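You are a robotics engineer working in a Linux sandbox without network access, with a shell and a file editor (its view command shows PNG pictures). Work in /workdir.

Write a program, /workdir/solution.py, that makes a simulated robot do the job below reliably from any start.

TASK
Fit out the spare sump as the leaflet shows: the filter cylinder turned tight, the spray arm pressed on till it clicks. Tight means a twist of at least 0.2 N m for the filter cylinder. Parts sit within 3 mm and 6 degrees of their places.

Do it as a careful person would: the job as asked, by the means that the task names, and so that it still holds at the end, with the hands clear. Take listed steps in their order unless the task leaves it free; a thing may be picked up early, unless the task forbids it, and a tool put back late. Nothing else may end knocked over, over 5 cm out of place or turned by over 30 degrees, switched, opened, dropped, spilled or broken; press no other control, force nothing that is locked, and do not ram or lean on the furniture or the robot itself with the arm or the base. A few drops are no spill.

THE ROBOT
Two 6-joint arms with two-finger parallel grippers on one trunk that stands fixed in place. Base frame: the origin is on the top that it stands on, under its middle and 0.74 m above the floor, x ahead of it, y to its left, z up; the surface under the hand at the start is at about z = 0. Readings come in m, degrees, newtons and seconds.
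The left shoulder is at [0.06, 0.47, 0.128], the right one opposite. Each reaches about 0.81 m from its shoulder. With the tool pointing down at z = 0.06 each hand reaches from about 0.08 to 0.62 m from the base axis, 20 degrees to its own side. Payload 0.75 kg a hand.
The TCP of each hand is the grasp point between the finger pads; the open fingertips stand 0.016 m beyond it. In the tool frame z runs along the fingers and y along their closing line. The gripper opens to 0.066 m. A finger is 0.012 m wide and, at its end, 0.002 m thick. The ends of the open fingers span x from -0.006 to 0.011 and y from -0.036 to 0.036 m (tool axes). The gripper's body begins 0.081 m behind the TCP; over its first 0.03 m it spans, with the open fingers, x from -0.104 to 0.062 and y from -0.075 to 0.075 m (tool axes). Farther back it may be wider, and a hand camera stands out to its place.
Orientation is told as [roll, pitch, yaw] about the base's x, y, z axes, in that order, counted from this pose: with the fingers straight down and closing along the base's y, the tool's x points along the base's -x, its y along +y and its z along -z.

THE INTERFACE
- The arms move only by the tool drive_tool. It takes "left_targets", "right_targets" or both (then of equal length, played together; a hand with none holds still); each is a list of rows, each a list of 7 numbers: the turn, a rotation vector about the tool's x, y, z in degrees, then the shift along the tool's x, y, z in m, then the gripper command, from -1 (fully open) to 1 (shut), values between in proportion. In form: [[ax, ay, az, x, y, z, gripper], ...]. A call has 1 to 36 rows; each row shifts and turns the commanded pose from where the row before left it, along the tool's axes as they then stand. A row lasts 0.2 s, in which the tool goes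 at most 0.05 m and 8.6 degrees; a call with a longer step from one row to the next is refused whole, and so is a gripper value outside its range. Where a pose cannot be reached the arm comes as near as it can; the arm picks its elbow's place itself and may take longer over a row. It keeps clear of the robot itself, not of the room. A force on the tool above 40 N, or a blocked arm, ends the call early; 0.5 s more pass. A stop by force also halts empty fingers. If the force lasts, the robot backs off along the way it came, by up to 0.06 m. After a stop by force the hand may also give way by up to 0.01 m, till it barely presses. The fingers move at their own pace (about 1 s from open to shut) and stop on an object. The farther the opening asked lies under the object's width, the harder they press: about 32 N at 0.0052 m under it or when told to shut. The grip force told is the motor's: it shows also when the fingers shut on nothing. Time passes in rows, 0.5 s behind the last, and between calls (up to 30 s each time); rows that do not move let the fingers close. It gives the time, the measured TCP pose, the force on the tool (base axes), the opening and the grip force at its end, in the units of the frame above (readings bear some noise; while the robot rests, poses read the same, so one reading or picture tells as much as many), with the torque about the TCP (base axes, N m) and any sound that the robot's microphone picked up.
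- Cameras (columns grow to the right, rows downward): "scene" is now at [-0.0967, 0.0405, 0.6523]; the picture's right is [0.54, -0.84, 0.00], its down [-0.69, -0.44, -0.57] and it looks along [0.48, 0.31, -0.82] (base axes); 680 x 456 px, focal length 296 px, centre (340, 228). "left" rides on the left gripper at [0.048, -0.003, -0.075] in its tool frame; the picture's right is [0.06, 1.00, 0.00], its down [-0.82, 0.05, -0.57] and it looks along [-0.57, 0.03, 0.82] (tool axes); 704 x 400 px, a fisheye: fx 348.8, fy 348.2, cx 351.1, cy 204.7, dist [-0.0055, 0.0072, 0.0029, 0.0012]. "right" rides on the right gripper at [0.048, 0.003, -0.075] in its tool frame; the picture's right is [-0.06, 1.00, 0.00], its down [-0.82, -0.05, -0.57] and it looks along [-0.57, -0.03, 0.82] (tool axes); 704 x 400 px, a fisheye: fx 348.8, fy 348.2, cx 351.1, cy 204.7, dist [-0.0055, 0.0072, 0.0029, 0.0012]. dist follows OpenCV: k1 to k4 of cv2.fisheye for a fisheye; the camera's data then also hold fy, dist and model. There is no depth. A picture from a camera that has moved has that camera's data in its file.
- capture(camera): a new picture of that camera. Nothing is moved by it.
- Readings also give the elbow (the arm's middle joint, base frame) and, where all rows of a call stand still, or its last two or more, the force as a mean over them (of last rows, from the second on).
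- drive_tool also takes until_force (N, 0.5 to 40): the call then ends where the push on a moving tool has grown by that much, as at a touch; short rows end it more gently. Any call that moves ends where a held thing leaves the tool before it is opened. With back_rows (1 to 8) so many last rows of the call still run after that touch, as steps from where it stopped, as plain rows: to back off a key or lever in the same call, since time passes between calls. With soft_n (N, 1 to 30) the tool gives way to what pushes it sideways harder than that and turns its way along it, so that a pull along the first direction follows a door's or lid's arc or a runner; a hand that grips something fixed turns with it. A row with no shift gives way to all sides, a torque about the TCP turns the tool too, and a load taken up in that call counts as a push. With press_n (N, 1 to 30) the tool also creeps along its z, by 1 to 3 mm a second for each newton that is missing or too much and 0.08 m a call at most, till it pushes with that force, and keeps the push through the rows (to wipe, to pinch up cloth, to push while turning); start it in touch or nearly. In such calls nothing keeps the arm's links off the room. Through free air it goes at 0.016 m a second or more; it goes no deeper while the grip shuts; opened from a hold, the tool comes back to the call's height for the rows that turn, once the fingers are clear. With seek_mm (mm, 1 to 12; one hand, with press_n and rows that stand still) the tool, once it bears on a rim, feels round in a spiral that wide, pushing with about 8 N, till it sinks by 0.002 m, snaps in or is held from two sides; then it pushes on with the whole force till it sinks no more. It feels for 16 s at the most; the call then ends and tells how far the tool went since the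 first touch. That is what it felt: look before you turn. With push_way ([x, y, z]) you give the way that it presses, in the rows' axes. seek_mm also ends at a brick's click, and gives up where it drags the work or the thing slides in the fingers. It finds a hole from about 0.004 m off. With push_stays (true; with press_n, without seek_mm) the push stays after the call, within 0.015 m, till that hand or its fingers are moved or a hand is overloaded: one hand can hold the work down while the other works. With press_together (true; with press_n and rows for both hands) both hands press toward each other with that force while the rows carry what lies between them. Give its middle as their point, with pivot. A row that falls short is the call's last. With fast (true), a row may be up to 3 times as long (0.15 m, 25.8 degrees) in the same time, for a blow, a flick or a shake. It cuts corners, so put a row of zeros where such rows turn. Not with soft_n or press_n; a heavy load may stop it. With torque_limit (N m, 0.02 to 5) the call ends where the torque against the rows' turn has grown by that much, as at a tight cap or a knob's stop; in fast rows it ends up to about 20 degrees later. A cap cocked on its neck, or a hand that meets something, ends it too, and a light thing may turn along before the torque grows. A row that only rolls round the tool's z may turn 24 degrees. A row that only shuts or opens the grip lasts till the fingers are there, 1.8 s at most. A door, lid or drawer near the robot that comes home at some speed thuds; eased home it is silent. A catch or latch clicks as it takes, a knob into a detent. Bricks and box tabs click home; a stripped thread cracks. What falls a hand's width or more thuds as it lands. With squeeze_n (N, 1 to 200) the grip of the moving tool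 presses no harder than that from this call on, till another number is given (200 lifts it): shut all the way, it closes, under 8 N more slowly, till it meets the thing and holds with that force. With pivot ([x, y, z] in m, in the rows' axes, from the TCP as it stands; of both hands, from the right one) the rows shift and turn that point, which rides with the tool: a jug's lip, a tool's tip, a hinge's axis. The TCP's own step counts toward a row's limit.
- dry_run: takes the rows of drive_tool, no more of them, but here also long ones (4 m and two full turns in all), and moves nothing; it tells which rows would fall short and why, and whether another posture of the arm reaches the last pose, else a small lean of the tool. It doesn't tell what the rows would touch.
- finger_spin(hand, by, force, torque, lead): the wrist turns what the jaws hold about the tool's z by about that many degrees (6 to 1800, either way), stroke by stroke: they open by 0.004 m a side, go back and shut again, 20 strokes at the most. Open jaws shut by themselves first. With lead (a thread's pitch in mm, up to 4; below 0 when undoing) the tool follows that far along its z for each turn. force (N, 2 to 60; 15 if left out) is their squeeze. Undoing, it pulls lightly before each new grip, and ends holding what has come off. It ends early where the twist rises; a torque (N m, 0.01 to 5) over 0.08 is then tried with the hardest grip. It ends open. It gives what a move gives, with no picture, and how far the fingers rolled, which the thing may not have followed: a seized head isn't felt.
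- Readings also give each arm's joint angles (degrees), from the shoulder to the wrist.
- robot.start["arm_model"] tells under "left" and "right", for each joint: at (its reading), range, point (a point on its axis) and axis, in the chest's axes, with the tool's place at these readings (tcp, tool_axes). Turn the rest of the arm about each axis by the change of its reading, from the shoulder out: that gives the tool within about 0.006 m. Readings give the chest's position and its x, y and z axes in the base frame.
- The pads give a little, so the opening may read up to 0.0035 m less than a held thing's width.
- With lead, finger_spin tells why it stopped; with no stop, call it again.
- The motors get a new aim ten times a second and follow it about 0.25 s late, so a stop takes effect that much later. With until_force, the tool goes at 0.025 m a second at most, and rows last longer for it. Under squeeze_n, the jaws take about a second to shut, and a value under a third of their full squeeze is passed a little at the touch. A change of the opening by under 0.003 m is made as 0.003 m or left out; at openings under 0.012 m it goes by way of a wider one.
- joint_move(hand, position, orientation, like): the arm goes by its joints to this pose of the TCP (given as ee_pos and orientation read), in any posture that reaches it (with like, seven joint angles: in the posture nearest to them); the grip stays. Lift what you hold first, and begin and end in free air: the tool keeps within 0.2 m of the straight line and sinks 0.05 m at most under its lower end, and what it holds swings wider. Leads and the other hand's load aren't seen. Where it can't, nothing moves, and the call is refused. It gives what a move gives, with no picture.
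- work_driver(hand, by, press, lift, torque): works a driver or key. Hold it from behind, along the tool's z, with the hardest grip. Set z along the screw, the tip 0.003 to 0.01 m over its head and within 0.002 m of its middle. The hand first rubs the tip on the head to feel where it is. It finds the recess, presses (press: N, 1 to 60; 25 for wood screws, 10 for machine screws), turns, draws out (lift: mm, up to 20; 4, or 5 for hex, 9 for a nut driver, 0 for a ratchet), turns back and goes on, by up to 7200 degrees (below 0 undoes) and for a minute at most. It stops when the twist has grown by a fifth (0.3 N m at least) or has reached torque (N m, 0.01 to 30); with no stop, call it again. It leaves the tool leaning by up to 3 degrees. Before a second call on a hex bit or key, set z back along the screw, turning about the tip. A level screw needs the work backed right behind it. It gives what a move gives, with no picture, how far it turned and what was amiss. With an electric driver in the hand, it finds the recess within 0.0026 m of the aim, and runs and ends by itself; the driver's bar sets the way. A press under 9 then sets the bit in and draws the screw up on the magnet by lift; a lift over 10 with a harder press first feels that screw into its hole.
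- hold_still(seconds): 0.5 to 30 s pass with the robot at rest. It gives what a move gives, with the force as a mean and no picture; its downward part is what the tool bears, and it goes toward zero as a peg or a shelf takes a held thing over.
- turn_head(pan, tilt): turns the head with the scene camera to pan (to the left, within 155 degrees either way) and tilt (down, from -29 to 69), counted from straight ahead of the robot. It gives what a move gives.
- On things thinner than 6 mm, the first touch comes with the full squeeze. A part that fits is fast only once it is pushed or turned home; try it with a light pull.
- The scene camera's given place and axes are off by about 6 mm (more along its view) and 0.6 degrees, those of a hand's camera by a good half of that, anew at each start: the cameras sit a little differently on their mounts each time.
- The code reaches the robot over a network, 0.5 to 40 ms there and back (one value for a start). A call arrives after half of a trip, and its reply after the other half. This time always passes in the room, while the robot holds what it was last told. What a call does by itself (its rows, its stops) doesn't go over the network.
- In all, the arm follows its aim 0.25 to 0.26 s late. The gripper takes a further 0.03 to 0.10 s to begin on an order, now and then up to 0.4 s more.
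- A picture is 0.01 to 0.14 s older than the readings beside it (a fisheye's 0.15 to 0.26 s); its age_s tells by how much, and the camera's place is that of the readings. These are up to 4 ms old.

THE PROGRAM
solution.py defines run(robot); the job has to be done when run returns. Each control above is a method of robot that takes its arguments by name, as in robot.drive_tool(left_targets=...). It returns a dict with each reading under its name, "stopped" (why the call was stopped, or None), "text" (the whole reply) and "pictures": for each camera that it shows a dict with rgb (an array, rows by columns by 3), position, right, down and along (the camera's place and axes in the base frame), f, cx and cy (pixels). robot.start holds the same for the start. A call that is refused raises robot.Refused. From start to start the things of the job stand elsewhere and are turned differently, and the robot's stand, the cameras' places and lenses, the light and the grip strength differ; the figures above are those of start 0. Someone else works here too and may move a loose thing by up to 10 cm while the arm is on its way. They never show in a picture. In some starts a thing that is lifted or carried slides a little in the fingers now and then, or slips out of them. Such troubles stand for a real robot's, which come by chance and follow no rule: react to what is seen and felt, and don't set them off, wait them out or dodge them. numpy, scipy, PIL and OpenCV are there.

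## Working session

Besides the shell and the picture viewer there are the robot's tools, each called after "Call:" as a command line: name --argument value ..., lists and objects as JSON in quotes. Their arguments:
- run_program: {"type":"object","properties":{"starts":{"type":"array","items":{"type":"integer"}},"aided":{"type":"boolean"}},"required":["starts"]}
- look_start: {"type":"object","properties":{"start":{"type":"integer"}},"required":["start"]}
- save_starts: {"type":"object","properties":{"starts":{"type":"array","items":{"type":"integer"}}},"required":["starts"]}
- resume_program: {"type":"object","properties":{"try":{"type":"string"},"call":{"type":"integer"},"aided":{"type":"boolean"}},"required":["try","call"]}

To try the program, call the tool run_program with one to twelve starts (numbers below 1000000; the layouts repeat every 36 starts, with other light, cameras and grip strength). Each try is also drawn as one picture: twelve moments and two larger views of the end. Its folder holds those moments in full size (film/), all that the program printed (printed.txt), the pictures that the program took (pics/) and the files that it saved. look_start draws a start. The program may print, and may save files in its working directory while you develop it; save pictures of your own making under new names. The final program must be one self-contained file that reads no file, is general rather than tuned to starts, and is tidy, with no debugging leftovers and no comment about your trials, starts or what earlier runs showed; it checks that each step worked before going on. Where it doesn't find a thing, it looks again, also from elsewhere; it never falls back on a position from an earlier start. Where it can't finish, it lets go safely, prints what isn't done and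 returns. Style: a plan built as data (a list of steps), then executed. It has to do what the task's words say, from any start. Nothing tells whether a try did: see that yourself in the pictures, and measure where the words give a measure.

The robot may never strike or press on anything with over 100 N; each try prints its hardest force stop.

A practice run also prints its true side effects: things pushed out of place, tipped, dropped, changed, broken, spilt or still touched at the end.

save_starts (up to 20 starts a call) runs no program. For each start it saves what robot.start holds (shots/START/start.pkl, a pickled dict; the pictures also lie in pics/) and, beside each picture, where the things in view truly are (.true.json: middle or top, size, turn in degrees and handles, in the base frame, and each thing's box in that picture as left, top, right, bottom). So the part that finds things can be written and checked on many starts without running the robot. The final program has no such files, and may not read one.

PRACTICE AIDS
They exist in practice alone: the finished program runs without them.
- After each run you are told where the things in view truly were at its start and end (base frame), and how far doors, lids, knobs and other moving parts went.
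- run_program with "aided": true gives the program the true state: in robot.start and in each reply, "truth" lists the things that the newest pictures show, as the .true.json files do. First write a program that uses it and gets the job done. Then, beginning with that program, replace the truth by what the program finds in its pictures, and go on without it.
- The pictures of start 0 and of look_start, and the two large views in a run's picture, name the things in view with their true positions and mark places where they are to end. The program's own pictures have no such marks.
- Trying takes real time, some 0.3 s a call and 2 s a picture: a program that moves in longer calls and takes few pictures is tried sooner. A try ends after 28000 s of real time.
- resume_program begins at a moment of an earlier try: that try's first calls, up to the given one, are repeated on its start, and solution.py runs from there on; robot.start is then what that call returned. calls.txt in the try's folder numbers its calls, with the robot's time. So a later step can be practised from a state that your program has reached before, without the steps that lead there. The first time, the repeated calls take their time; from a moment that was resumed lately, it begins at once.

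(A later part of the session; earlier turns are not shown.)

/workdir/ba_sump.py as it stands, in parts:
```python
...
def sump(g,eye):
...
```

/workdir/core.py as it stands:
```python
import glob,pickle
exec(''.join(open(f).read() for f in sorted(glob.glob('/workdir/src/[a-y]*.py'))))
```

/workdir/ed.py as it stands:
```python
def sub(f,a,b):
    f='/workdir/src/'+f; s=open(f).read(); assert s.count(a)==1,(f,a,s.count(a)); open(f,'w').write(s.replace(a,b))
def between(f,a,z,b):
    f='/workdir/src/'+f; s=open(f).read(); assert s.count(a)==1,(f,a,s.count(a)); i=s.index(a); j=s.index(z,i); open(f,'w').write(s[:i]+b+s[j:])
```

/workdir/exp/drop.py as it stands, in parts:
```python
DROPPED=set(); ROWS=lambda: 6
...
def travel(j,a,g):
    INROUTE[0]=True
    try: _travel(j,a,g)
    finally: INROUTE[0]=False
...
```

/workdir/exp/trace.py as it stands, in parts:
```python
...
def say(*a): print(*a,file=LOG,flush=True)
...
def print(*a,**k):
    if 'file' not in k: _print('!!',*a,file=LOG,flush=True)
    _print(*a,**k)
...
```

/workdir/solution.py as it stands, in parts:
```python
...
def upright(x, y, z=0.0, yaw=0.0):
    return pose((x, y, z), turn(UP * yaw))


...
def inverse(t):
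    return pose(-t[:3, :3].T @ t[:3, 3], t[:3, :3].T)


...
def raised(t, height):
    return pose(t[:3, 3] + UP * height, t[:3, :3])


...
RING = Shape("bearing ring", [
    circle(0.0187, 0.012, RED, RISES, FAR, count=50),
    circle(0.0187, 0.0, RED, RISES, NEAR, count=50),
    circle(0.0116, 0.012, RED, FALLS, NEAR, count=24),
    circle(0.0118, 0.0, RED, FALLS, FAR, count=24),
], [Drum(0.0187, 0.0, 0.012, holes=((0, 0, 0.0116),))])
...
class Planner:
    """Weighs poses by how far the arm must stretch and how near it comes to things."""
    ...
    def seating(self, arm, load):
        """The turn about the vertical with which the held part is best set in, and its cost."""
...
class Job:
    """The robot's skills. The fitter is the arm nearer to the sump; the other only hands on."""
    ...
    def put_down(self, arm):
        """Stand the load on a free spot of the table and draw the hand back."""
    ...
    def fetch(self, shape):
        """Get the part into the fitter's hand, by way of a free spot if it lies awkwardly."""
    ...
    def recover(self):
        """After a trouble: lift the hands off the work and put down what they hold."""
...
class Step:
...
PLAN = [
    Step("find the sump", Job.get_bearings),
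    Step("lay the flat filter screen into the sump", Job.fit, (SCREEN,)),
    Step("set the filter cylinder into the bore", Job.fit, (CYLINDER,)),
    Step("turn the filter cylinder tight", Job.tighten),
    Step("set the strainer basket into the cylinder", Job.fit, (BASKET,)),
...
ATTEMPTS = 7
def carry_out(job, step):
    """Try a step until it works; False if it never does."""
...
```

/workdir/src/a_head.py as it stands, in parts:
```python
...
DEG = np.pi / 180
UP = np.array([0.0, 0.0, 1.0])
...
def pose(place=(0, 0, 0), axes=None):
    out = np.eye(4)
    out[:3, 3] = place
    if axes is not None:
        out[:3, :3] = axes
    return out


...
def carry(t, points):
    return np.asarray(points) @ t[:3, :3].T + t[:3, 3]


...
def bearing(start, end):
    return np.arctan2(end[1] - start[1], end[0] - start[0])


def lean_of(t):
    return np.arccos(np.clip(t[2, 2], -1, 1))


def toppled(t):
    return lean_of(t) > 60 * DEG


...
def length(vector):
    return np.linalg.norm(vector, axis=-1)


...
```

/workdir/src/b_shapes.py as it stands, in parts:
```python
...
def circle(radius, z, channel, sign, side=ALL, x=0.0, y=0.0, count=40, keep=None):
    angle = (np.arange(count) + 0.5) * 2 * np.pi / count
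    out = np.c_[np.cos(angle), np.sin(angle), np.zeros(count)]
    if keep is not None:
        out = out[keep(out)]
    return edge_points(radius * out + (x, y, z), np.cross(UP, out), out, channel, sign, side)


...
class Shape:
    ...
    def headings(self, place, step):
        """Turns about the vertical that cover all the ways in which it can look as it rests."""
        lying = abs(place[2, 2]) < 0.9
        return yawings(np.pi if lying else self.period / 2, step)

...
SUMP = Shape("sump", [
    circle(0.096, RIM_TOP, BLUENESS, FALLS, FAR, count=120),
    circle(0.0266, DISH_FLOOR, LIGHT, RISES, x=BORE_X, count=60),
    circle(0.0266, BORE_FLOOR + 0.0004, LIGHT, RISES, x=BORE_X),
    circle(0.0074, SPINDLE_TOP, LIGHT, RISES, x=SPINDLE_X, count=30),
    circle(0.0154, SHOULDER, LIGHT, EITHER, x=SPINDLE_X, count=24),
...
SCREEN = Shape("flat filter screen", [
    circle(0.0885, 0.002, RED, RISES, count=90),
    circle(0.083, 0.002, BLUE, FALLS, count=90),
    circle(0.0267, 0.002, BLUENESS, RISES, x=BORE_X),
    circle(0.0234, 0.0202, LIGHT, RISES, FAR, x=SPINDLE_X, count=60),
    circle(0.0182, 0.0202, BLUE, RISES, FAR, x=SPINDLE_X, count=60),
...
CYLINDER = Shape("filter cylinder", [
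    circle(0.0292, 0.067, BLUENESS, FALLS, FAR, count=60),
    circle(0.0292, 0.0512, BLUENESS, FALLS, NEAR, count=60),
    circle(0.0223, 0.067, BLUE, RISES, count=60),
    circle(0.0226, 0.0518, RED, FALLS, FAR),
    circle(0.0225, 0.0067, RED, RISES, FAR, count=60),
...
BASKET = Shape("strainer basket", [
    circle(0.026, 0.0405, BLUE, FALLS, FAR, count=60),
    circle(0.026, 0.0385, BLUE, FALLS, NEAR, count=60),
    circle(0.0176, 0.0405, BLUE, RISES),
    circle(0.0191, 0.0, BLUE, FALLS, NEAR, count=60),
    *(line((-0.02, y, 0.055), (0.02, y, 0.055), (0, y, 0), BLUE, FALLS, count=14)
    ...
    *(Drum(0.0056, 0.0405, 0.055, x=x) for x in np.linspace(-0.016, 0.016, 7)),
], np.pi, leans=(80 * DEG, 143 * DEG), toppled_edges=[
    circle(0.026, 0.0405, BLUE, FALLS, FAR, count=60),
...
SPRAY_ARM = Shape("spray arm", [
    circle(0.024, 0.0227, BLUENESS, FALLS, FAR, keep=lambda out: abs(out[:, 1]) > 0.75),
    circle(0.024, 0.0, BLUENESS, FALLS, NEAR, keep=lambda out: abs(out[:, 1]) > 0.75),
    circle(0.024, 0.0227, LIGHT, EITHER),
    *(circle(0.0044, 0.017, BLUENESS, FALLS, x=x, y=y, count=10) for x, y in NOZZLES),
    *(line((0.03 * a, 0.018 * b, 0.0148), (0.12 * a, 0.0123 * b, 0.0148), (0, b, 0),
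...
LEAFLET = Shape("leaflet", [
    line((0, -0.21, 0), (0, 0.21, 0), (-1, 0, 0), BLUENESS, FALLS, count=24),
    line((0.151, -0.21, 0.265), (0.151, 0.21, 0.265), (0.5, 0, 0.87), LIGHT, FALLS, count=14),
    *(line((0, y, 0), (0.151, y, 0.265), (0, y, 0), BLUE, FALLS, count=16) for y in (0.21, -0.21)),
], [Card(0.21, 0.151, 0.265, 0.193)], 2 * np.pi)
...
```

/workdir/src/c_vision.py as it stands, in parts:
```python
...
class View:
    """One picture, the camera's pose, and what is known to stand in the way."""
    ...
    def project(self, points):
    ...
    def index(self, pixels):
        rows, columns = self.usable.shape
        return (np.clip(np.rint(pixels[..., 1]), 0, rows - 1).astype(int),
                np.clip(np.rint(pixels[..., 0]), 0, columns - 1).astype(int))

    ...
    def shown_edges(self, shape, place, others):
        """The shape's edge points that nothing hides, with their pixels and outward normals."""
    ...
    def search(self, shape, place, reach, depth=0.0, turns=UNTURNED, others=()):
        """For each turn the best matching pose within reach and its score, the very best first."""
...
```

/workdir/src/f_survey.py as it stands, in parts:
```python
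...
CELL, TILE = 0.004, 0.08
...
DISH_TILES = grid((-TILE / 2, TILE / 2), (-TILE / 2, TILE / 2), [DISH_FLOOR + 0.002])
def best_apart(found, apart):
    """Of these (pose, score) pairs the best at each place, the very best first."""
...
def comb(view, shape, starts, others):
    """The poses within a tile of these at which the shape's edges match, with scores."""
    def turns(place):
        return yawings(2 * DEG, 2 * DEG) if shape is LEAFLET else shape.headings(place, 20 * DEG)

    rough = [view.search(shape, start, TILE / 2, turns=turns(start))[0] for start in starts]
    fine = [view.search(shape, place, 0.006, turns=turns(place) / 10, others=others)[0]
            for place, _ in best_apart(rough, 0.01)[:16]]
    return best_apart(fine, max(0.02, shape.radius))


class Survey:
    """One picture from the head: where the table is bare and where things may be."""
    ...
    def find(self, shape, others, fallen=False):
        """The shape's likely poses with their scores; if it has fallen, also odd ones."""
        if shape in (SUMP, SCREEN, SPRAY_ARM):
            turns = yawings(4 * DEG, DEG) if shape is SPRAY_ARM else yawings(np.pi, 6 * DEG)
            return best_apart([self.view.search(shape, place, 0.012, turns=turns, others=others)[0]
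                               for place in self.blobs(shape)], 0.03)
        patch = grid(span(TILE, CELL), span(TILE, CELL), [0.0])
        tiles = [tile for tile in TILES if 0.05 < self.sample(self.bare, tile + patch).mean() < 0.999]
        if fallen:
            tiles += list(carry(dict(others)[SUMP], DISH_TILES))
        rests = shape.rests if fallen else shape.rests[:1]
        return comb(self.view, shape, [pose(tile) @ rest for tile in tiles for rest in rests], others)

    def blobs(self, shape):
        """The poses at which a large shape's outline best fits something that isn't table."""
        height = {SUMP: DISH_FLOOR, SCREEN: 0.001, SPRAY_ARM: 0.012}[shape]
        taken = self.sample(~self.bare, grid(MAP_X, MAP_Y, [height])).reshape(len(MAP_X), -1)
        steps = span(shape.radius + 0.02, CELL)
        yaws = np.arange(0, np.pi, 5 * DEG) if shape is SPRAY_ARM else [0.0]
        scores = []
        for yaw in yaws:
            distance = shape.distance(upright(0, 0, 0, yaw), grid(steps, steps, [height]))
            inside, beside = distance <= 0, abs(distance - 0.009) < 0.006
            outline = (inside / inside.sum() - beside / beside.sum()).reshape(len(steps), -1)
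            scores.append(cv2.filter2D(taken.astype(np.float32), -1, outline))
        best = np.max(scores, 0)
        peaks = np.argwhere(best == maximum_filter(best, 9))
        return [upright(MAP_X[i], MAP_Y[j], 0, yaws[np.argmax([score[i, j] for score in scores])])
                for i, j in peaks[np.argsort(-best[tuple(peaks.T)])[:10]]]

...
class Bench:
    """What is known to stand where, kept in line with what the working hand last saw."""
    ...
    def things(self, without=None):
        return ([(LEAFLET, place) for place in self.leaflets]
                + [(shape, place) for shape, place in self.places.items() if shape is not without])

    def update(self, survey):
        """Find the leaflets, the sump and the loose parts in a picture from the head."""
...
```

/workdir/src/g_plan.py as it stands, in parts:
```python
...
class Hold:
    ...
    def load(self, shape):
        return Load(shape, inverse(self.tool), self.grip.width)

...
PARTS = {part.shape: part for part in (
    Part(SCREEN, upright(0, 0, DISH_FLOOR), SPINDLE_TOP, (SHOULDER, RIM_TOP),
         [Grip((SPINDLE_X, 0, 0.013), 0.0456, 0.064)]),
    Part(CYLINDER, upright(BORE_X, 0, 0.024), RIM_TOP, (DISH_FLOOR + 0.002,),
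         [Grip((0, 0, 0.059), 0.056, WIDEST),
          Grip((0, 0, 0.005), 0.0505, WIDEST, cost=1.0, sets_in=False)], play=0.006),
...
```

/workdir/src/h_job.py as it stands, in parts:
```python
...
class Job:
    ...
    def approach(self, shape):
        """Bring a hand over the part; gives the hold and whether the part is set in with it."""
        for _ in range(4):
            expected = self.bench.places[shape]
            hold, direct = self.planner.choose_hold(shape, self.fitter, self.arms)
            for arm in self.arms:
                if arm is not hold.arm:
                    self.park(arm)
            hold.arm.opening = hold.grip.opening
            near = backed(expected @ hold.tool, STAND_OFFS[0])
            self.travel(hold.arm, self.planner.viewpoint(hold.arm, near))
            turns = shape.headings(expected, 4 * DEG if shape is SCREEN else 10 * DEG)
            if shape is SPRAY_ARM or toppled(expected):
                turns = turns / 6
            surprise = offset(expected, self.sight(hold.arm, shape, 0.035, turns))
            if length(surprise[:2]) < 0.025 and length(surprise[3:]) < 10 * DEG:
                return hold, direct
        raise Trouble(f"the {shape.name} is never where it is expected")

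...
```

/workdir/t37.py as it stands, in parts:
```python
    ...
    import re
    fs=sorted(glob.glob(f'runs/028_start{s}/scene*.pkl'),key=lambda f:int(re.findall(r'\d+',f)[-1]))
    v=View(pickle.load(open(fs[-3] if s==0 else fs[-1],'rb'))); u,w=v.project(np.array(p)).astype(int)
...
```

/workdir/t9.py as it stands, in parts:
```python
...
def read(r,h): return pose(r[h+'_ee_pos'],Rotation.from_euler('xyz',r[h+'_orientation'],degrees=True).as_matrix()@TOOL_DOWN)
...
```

View /workdir/v/a.png

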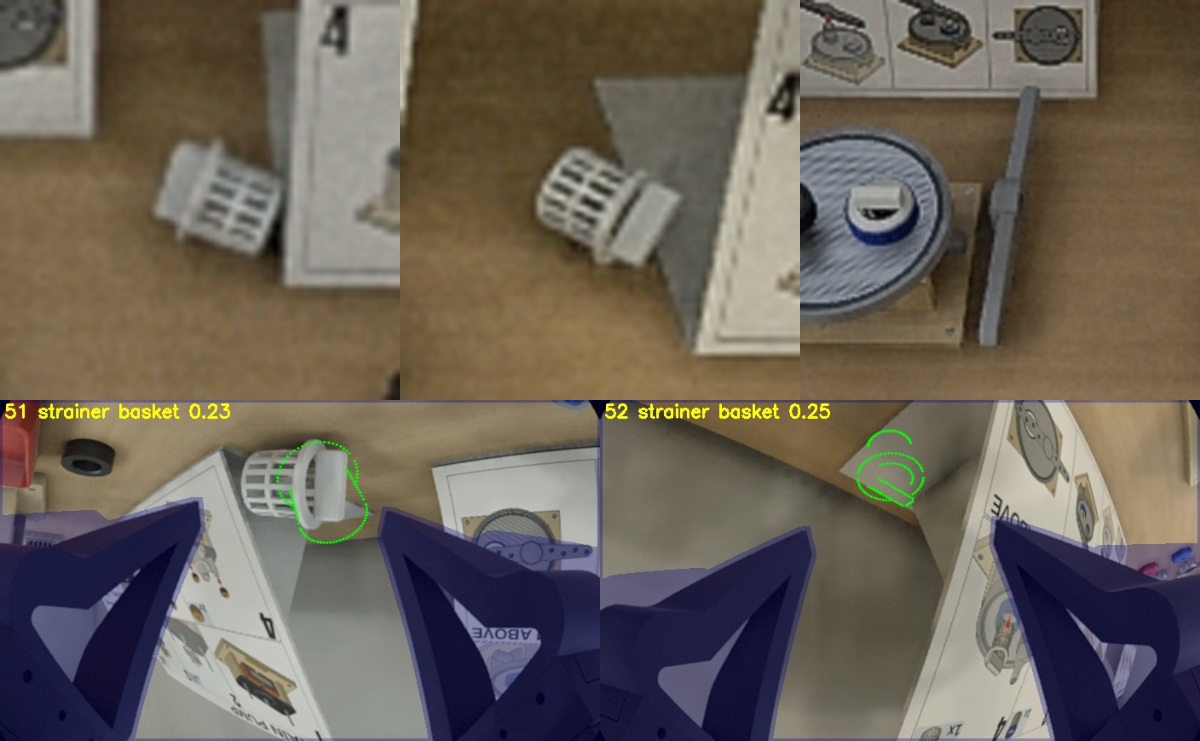

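```bash
cd /workdir && cat ed.py && python3 - <<'E'
from ed import *
sub('b_shapes','leans=(80 * DEG, 143 * DEG)','leans=(81 * DEG,)')
E
cat > t38.py <<'E'
from core import *
import re,time,sys
ims=[]
for s,true in ((3,(.456,-.063)),(9,(.495,-.366))):
    fs=sorted(glob.glob(f'runs/028_start{s}/scene*.pkl'),key=lambda f:int(re.findall(r'\d+',f)[-1]))
    b=Bench(); b.update(Survey(pickle.load(open(fs[0],'rb'))))
    b.fitted=[SCREEN,CYLINDER]
    for sh in b.fitted: b.places[sh]=b.places[SUMP]@PARTS[sh].seat
    sv=Survey(pickle.load(open(fs[-1],'rb'))); b.update(sv)
    print(s,true,[(sh.name[-4:],*(carry(p,UP*sh.height/2)*1e3).round().astype(int).tolist(),int(lean_of(p)/DEG)) for sh,p in b.places.items() if sh not in (SUMP,SCREEN)])
    sh=BASKET
    for f in (False,True):
        F=sv.find(sh,b.things(sh),f)
        print('    ',[(round(float(sc),2),*(carry(p,UP*sh.height/2)*1e3).round().astype(int).tolist(),int(lean_of(p)/DEG),int(bearing((0,0),p[:2,2])/DEG)) for p,sc in F[:5]])
    for p,sc in F[:3]:
        v=sv.view; u,w=v.project(carry(p,UP*.027)).astype(int); r=30
        im=cv2.resize(v.rgb[w-r:w+r,u-r:u+r,::-1].astype(np.uint8),None,fx=6,fy=6,interpolation=cv2.INTER_CUBIC)
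        for x,y in v.shown_edges(sh,p,b.things(sh))[1]: cv2.circle(im,(int((x-u+r+.5)*6),int((y-w+r+.5)*6)),1,(0,255,0),-1)
        ims.append(im)
cv2.imwrite('v/a.png',np.vstack([np.hstack(ims[:3]),np.hstack(ims[3:])]))
E
export OMP_NUM_THREADS=1 OPENBLAS_NUM_THREADS=1; timeout 500 python3 t38.py
```

```text
def sub(f,a,b):
    f='/workdir/src/'+f; s=open(f).read(); assert s.count(a)==1,(f,a,s.count(a)); open(f,'w').write(s.replace(a,b))
def between(f,a,z,b):
    f='/workdir/src/'+f; s=open(f).read(); assert s.count(a)==1,(f,a,s.count(a)); i=s.index(a); j=s.index(z,i); open(f,'w').write(s[:i]+b+s[j:])
3 (0.456, -0.063) [('nder', 327, 194, 58, 0), (' arm', 328, 72, 11, 0), ('sket', 460, -70, 26, 143), ('ring', 350, -163, 6, 0)]
     [(0.7, 688, 8, 28, 0, 0), (0.7, 636, -144, 28, 0, 0), (0.5, 434, -294, 28, 0, 0), (0.48, 544, 282, 28, 0, 0), (0.48, 228, -663, 28, 0, 0)]
     [(0.94, 460, -70, 26, 143, -44), (0.9, 432, -508, 24, 80, -112), (0.89, 467, -66, 24, 80, 42), (0.85, 640, -148, 26, 143, -36), (0.83, 428, -492, 26, 142, -1)]
9 (0.495, -0.366) [('nder', 313, -107, 58, 0), (' arm', 356, -224, 11, 0), ('sket', 496, -364, 24, 80), ('ring', 101, -222, 6, 0)]
     [(0.83, 629, 484, 28, 0, 0), (0.82, 723, -551, 28, 0, 0), (0.75, 674, -281, 28, 0, 0), (0.56, 306, -142, 28, 0, 0), (0.5, 434, -423, 28, 0, 0)]
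     [(0.88, 723, -551, 26, 142, -46), (0.87, 496, -364, 24, 80, -140), (0.85, 500, -364, 24, 80, 72), (0.83, 390, 317, 26, 143, 44), (0.81, 536, 134, 24, 80, 8)]Traceback (most recent call last):
  File "<stdin>", line 2, in <module>
  File "/workdir/ed.py", line 2, in sub
    f='/workdir/src/'+f; s=open(f).read(); assert s.count(a)==1,(f,a,s.count(a)); open(f,'w').write(s.replace(a,b))
                           ~~~~^^^
FileNotFoundError: [Errno 2] No such file or directory: '/workdir/src/b_shapes'
```

View /workdir/v/a.png

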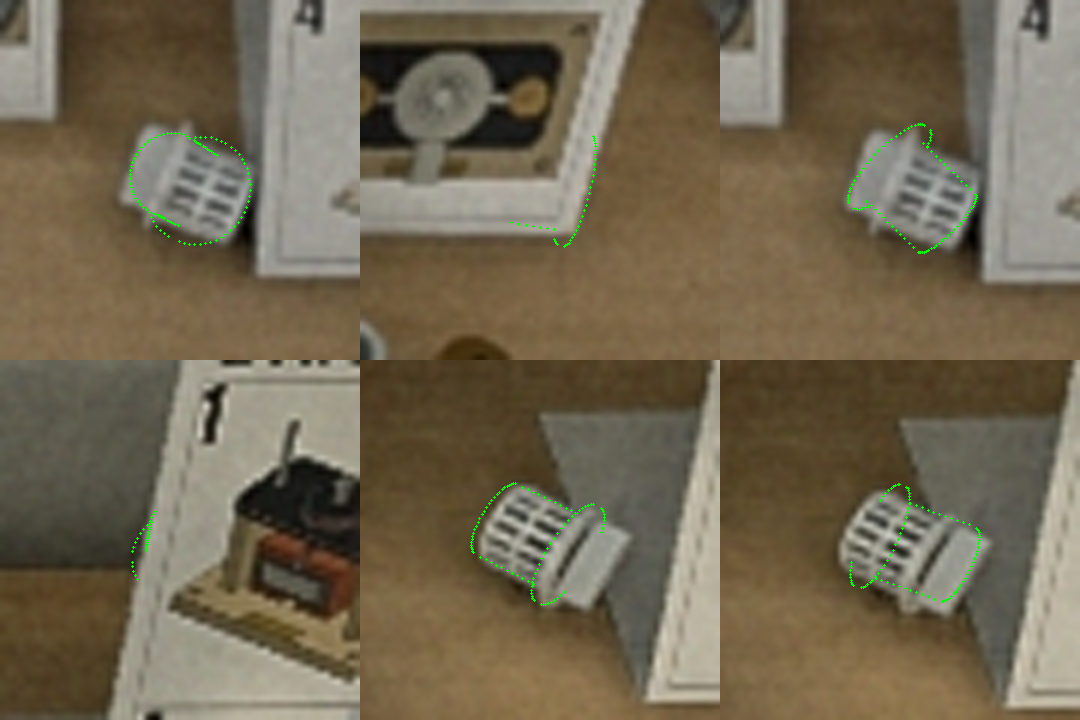

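```bash
cd /workdir && python3 - <<'E'
from ed import *
sub('b_shapes.py','leans=(80 * DEG, 143 * DEG)','leans=(81 * DEG,)')
sub('f_survey.py','''    rough = [view.search(shape, start, TILE / 2, turns=turns(start))[0] for start in starts]
    fine = [view.search(shape, place, 0.006, turns=turns(place) / 10, others=others)[0]
            for place, _ in best_apart(rough, 0.01)[:16]]
    return best_apart(fine, max(0.02, shape.radius))
''','''    def in_view(place):
        shown, in_all = (len(view.shown_edges(shape, place, around)[0]) for around in (others, []))
        return min(1.0, 0.4 + shown / in_all)

    rough = [view.search(shape, start, TILE / 2, turns=turns(start))[0] for start in starts]
    fine = [view.search(shape, place, 0.006, turns=turns(place) / 10, others=others)[0]
            for place, _ in best_apart(rough, 0.01)[:16]]
    fine = [(place, score * in_view(place)) for place, score in fine]
    return best_apart(fine, max(0.02, shape.radius))
''')
sub('h_job.py','''            if shape is SPRAY_ARM or toppled(expected):
                turns = turns / 6
''','''            if shape is SPRAY_ARM:
                turns = turns / 6
''')
E
export OMP_NUM_THREADS=1 OPENBLAS_NUM_THREADS=1; timeout 500 python3 t38.py; cat fitsio.py
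```

```text
3 (0.456, -0.063) [('nder', 327, 194, 58, 0), (' arm', 328, 72, 11, 0), ('sket', 467, -66, 24, 81), ('ring', 350, -163, 6, 0)]
     [(0.5, 434, -294, 28, 0, 0), (0.48, 544, 282, 28, 0, 0), (0.48, 228, -663, 28, 0, 0), (0.47, 464, -670, 28, 0, 0), (0.47, 245, -326, 28, 0, 0)]
     [(0.88, 467, -66, 24, 81, 48), (0.83, 536, 15, 24, 81, 156), (0.79, 548, 400, 24, 81, 19), (0.78, 549, 757, 24, 81, 106), (0.72, 432, -508, 24, 81, -108)]
9 (0.495, -0.366) [('nder', 313, -107, 58, 0), (' arm', 356, -224, 11, 0), ('sket', 496, -364, 24, 81), ('ring', 101, -222, 6, 0)]
     [(0.5, 434, -423, 28, 0, 0), (0.49, 506, -233, 28, 0, 0), (0.49, 431, -576, 28, 0, 0), (0.46, 296, 594, 28, 0, 0), (0.45, 329, -724, 28, 0, 0)]
     [(0.88, 496, -364, 24, 81, -140), (0.85, 500, -364, 24, 81, 74), (0.81, 536, 134, 24, 81, 8), (0.72, 524, 451, 24, 81, 92), (0.72, 429, -684, 24, 81, -82)]
from core import *
SH={s.name:s for s in (SUMP,SCREEN,CYLINDER,BASKET,RING,SPRAY_ARM,LEAFLET)}
def load(run):
    out=[]
    for tag,rgb,cam,f,c,fe,us,items,*rest in pickle.load(open(sorted(glob.glob(f'runs/{run}*'),key=len)[0]+'/fits.pkl','rb')):
        v=View(dict(rgb=rgb,right=cam[:3,0],down=cam[:3,1],along=cam[:3,2],position=cam[:3,3],f=f[0],fy=f[1],cx=c[0]+.5,cy=c[1]+.5,dist=fe,model='fisheye' if fe is not None else None))
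        v.usable=np.unpackbits(us)[:v.usable.size].reshape(v.usable.shape).astype(bool)
        out.append((tag,v,[(SH[n],p,[(SH.get(o,LEAFLET),q) for o,q in ot]) for n,p,ot in items]))
    return out
```

View /workdir/v/a.png

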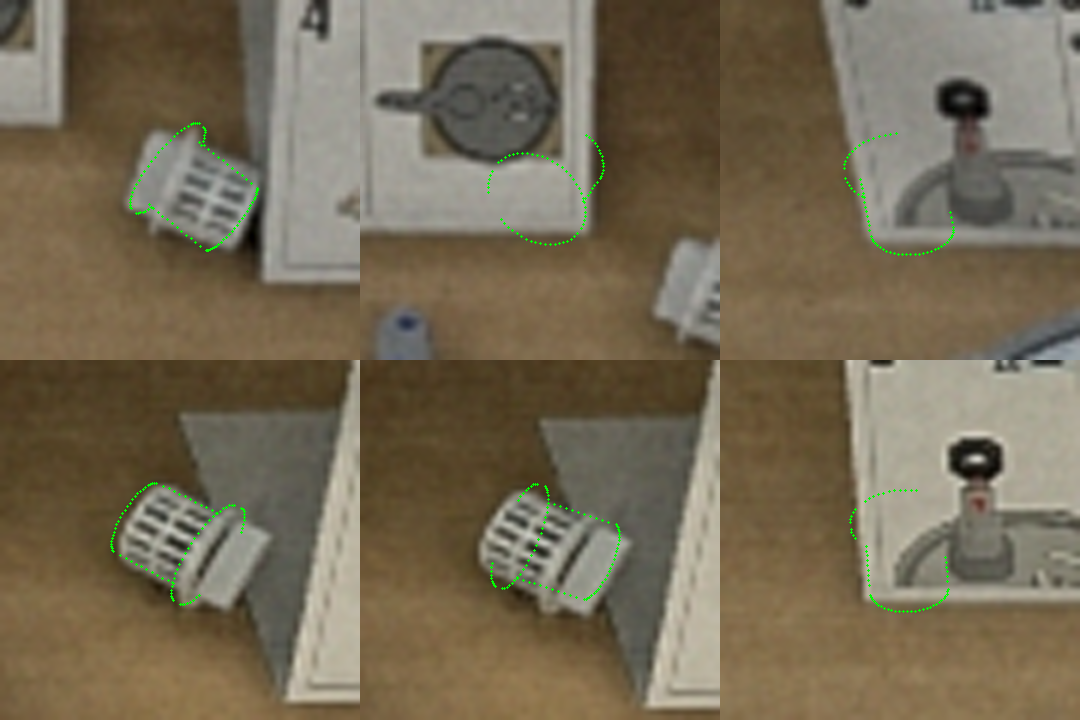

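```bash
cd /workdir && python3 - <<'E'
from ed import *
sub('f_survey.py','''            tiles += list(carry(dict(others)[SUMP], DISH_TILES))
''','''            tiles += list(carry(dict(others)[SUMP], DISH_TILES))
            self.leave_out(others)
''')
sub('f_survey.py','''    def blobs(self, shape):
''','''    def leave_out(self, things):
        """Keep the edges of these things from being taken for those of another."""
        lines = np.zeros(self.bare.shape, np.uint8)
        for shape, place in things:
            lines[self.view.index(self.view.shown_edges(shape, place, [])[1])] = 1
        self.view.usable &= cv2.dilate(lines, np.ones((7, 7), np.uint8)) == 0

    def blobs(self, shape):
''')
E
cat > t39.py <<'E'
# fallen parts: rank of the true place
from core import *
import re,time,sys
C=[]
for d in sorted(glob.glob('runs/02[789]_start*')+glob.glob('runs/03*_start*')):
    L=open(d+'/log.txt').read().split('\n'); calls=open(d+'/calls.txt').read().split('\n'); k=0
    n=0
    for l in L:
        if 'SURVEY' in l: n+=1
        m=re.match(r'LANDED (filter cylinder|strainer basket) \(\d+, (\[.*?\]), \S+, (\d+)\)',l)
        if m and int(m[3])>20: C.append((d,n,CYLINDER if 'cyl' in m[1] else BASKET,np.array(eval(m[2])),int(m[3])))
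for d,n,sh,true,tilt in C[int(sys.argv[1])::2]:
    b=Bench(); b.update(Survey(pickle.load(open(d+'/scene1.pkl','rb'))))
    b.fitted=[SCREEN,CYLINDER][:1+(sh is BASKET)]
    for s in b.fitted: b.places[s]=b.places[SUMP]@PARTS[s].seat
    sv=Survey(pickle.load(open(f'{d}/scene{n}.pkl','rb'))); got=[]
    ch=b.choose; b.choose=lambda s,f,l: (got.append(f) if s is sh else 0,ch(s,f,l))
    b.update(sv); p=b.places.get(sh); mid=lambda p: carry(p,UP*sh.height/2)
    print(d[5:],sh.name[-4:],true,tilt,'->',None if p is None else (round(length(mid(p)-true)*1e3),int(lean_of(p)/DEG)),[(round(float(sc),2),round(length(mid(p)-true)*1e3),int(lean_of(p)/DEG)) for p,sc in got[-1][:4]],flush=True)
E
export OMP_NUM_THREADS=1 OPENBLAS_NUM_THREADS=1; (timeout 560 python3 t39.py 0 > /tmp/a.txt 2>&1 &  timeout 560 python3 t39.py 1 > /tmp/b.txt 2>&1; wait); cat /tmp/a.txt /tmp/b.txt
```

```text
027_start2 nder [ 0.394 -0.376  0.028] 86 -> (13, 86) [(0.94, 13, 86), (0.69, 610, 86), (0.63, 51, 86), (0.62, 585, 86)]
027_start34 nder [ 0.472 -0.003  0.028] 86 -> (9, 86) [(0.93, 9, 86), (0.76, 738, 86), (0.76, 55, 86), (0.62, 122, 86)]
027_start9 nder [ 0.457 -0.066  0.028] 86 -> (387, 86) [(0.66, 387, 86), (0.6, 790, 86), (0.6, 173, 86), (0.59, 269, 86)]
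028_start2 nder [ 0.62  -0.413  0.037] 175 -> (678, 86) [(0.69, 678, 86), (0.61, 1082, 86), (0.61, 655, 86), (0.6, 258, 86)]
028_start3 sket [ 0.456 -0.063  0.025] 81 -> (11, 81) [(0.88, 11, 81), (0.79, 826, 81), (0.72, 285, 81), (0.7, 664, 81)]
028_start6 nder [ 0.406 -0.377  0.028] 86 -> (7, 86) [(0.91, 7, 86), (0.71, 709, 86), (0.66, 68, 86), (0.64, 732, 86)]
028_start9 sket [ 0.495 -0.366  0.025] 81 -> (2, 81) [(0.88, 2, 81), (0.86, 6, 81), (0.7, 693, 81), (0.64, 1109, 81)]
027_start3 nder [ 0.39  -0.075  0.034] 180 -> (8, 180) [(0.83, 8, 180), (0.78, 670, 86), (0.74, 14, 86), (0.6, 703, 86)]
027_start6 nder [ 0.481 -0.248  0.034] 180 -> (8, 180) [(0.82, 8, 180), (0.74, 14, 86), (0.71, 579, 86), (0.66, 604, 86)]
028_start0 nder [ 0.461 -0.03   0.028] 86 -> (6, 86) [(0.96, 6, 86), (0.77, 723, 86), (0.59, 702, 86), (0.57, 725, 86)]
028_start3 nder [ 0.385 -0.114  0.034] 180 -> (18, 86) [(0.79, 631, 86), (0.67, 18, 86), (0.63, 11, 180), (0.61, 742, 86)]
028_start34 nder [0.637 0.003 0.035] 178 -> (8, 180) [(0.76, 803, 86), (0.75, 8, 180), (0.62, 9, 86), (0.61, 843, 86)]
028_start9 nder [ 0.443 -0.035  0.027] 86 -> (23, 86) [(0.65, 354, 86), (0.61, 23, 86), (0.59, 757, 86), (0.58, 296, 86)]
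```

```bash
cd /workdir && cat > t40.py <<'E'
from core import *
import re
ims=[]
for d,p in (('027_start9',(.457,-.066,.028)),('028_start9',(.443,-.035,.027)),('028_start3',(.385,-.114,.034)),('028_start2',(.62,-.413,.037))):
    n=0
    for l in open(f'runs/{d}/log.txt'):
        n+='SURVEY' in l
        if l.startswith('LANDED filter cyl'): break
    v=View(pickle.load(open(f'runs/{d}/scene{n}.pkl','rb'))); u,w=v.project(np.array(p)).astype(int); r=40
    ims.append(cv2.resize(v.rgb[w-r:w+r,u-r:u+r,::-1].astype(np.uint8),(320,320),interpolation=cv2.INTER_CUBIC))
cv2.imwrite('v/a.png',np.hstack(ims))
E
python3 t40.py
```

```text
(no output)
```

View /workdir/v/a.png

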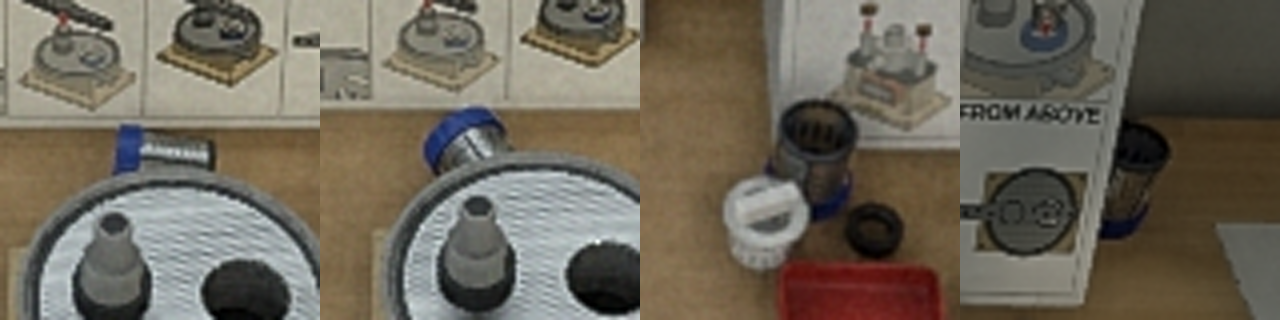

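```bash
cd /workdir && python3 - <<'E'
from ed import *
sub('f_survey.py','''            self.leave_out(others)
''','''            self.leave_out([(other, place) for other, place in others if other is LEAFLET])
''')
sub('f_survey.py','0.4 + shown / in_all','0.5 + shown / in_all')
E
export OMP_NUM_THREADS=1 OPENBLAS_NUM_THREADS=1; (timeout 560 python3 t39.py 0 > /tmp/a.txt 2>&1 &  timeout 560 python3 t39.py 1 > /tmp/b.txt 2>&1; wait); cat /tmp/a.txt /tmp/b.txt
```

```text
027_start2 nder [ 0.394 -0.376  0.028] 86 -> (14, 86) [(0.96, 14, 86), (0.69, 610, 86), (0.63, 51, 86), (0.62, 585, 86)]
027_start34 nder [ 0.472 -0.003  0.028] 86 -> (9, 86) [(0.93, 9, 86), (0.76, 738, 86), (0.76, 55, 86), (0.62, 122, 86)]
027_start9 nder [ 0.457 -0.066  0.028] 86 -> (179, 86) [(0.66, 387, 86), (0.64, 179, 86), (0.62, 109, 86), (0.6, 790, 86)]
028_start2 nder [ 0.62  -0.413  0.037] 175 -> (678, 86) [(0.69, 678, 86), (0.61, 1082, 86), (0.61, 655, 86), (0.6, 258, 86)]
028_start3 sket [ 0.456 -0.063  0.025] 81 -> (11, 81) [(0.88, 11, 81), (0.82, 196, 81), (0.79, 826, 81), (0.72, 285, 81)]
028_start6 nder [ 0.406 -0.377  0.028] 86 -> (7, 86) [(0.91, 7, 86), (0.71, 709, 86), (0.66, 68, 86), (0.64, 732, 86)]
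028_start9 sket [ 0.495 -0.366  0.025] 81 -> (2, 81) [(0.88, 2, 81), (0.86, 6, 81), (0.7, 693, 81), (0.66, 405, 81)]
027_start3 nder [ 0.39  -0.075  0.034] 180 -> (8, 180) [(0.83, 8, 180), (0.78, 670, 86), (0.74, 14, 86), (0.62, 217, 86)]
027_start6 nder [ 0.481 -0.248  0.034] 180 -> (8, 180) [(0.82, 8, 180), (0.74, 14, 86), (0.71, 579, 86), (0.66, 604, 86)]
028_start0 nder [ 0.461 -0.03   0.028] 86 -> (6, 86) [(0.96, 6, 86), (0.77, 723, 86), (0.58, 353, 86), (0.57, 725, 86)]
028_start3 nder [ 0.385 -0.114  0.034] 180 -> (240, 86) [(0.79, 631, 86), (0.68, 240, 86), (0.67, 18, 86), (0.63, 11, 180)]
028_start34 nder [0.637 0.003 0.035] 178 -> (8, 180) [(0.76, 803, 86), (0.75, 8, 180), (0.62, 9, 86), (0.61, 843, 86)]
028_start9 nder [ 0.443 -0.035  0.027] 86 -> (210, 86) [(0.65, 354, 86), (0.63, 210, 86), (0.59, 757, 86), (0.58, 296, 86)]
```

```bash
cd /workdir && cat > t41.py <<'E'
from core import *
import re
for d,true in (('027_start9',(.457,-.066,.028)),('028_start9',(.443,-.035,.027)),('028_start3',(.385,-.114,.034))):
    n=0; d='runs/'+d; sh=CYLINDER
    for l in open(f'{d}/log.txt'):
        n+='SURVEY' in l
        if l.startswith('LANDED filter cyl'): break
    b=Bench(); b.update(Survey(pickle.load(open(d+'/scene1.pkl','rb'))))
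    b.places[SCREEN]=b.places[SUMP]@PARTS[SCREEN].seat
    for mask in (0,1):
        sv=Survey(pickle.load(open(f'{d}/scene{n}.pkl','rb'))); v=sv.view; o=b.things(sh)
        if mask: sv.leave_out([t for t in o if t[0] is LEAFLET])
        for rest in sh.rests[1:]:
            st=pose((*true[:2],0))@rest
            p0,s0=v.search(sh,st,.03,turns=sh.headings(st,20*DEG))[0]
            p,s=v.search(sh,p0,.006,turns=sh.headings(st,20*DEG)/10,others=o)[0]
            p2,s2=v.search(sh,st,.03,turns=sh.headings(st,20*DEG),others=o)[0]
            print(d[5:],mask,int(lean_of(p)/DEG),'rough %.2f fine %.2f share %.2f'%(s0,s,len(v.shown_edges(sh,p,o)[0])/len(v.shown_edges(sh,p,[])[0])),round(length(carry(p,UP*.0335)-true)*1e3),'| rough w others %.2f'%s2,round(length(carry(p2,UP*.0335)-true)*1e3))
E
export OMP_NUM_THREADS=1 OPENBLAS_NUM_THREADS=1; timeout 560 python3 t41.py
```

```text
027_start9 0 86 rough 0.59 fine 0.93 share 0.53 3 | rough w others 0.90 7
027_start9 0 180 rough 0.29 fine 0.70 share 0.36 15 | rough w others 0.67 15
027_start9 1 86 rough 0.47 fine 0.44 share 0.66 12 | rough w others 0.63 10
027_start9 1 180 rough 0.23 fine 0.58 share 0.37 13 | rough w others 0.57 13
028_start9 0 86 rough 0.58 fine 0.86 share 0.66 1 | rough w others 0.86 5
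028_start9 0 180 rough 0.36 fine 0.82 share 0.39 14 | rough w others 0.86 14
028_start9 1 86 rough 0.49 fine 0.67 share 0.66 7 | rough w others 0.68 11
028_start9 1 180 rough 0.21 fine 0.64 share 0.36 20 | rough w others 0.60 20
028_start3 0 86 rough 0.62 fine 0.64 share 1.00 16 | rough w others 0.62 15
028_start3 0 180 rough 0.67 fine 0.67 share 0.98 12 | rough w others 0.67 12
028_start3 1 86 rough 0.66 fine 0.67 share 1.00 17 | rough w others 0.66 17
028_start3 1 180 rough 0.62 fine 0.61 share 0.98 12 | rough w others 0.62 12
```

```bash
cd /workdir && python3 - <<'E'
from ed import *
sub('f_survey.py','''            self.leave_out([(other, place) for other, place in others if other is LEAFLET])
''','')
between('f_survey.py','    def leave_out(','    def blobs(','')
E
cat > exp/drop2.py <<'E'
# practice: only fetch each part, let it go on the way to the sump, fetch it again
def juggle(job,shape):
    COUNT.setdefault(shape,0)
    while True:
        job.fetch(shape)
        arm,part=job.fitter,PARTS[shape]
        if COUNT[shape]>=TIMES[shape]:
            job.put_down(arm); say('RECOVERED',shape.name); return
        COUNT[shape]+=1; DROPPED.discard(shape)
        seat=part.seat@upright(0,0,0,job.planner.seating(arm,arm.load)[0])
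        job.travel(arm,raised(arm.sump@seat,part.clear+0.025-seat[2,3])@inverse(arm.load.place))
        DROPPED.add(shape); job.put_down(arm)
COUNT={}; TIMES={BASKET:3,SPRAY_ARM:3,RING:2}; DROPPED.update(PARTS); ATTEMPTS=9
def _run(robot):
    job=Job(robot); carry_out(job,PLAN[0])
    for sh in TIMES:
        if not carry_out(job,Step('juggle',juggle,(sh,))): say('GAVE UP',sh.name); job.recover()
_c=Planner.choose_hold; SAME=[0]
E
python3 mk.py z exp/trace.py exp/drop.py exp/drop2.py && python3 -c "import ast;ast.parse(open('solution.py').read())"
```

```text
(no output)
```

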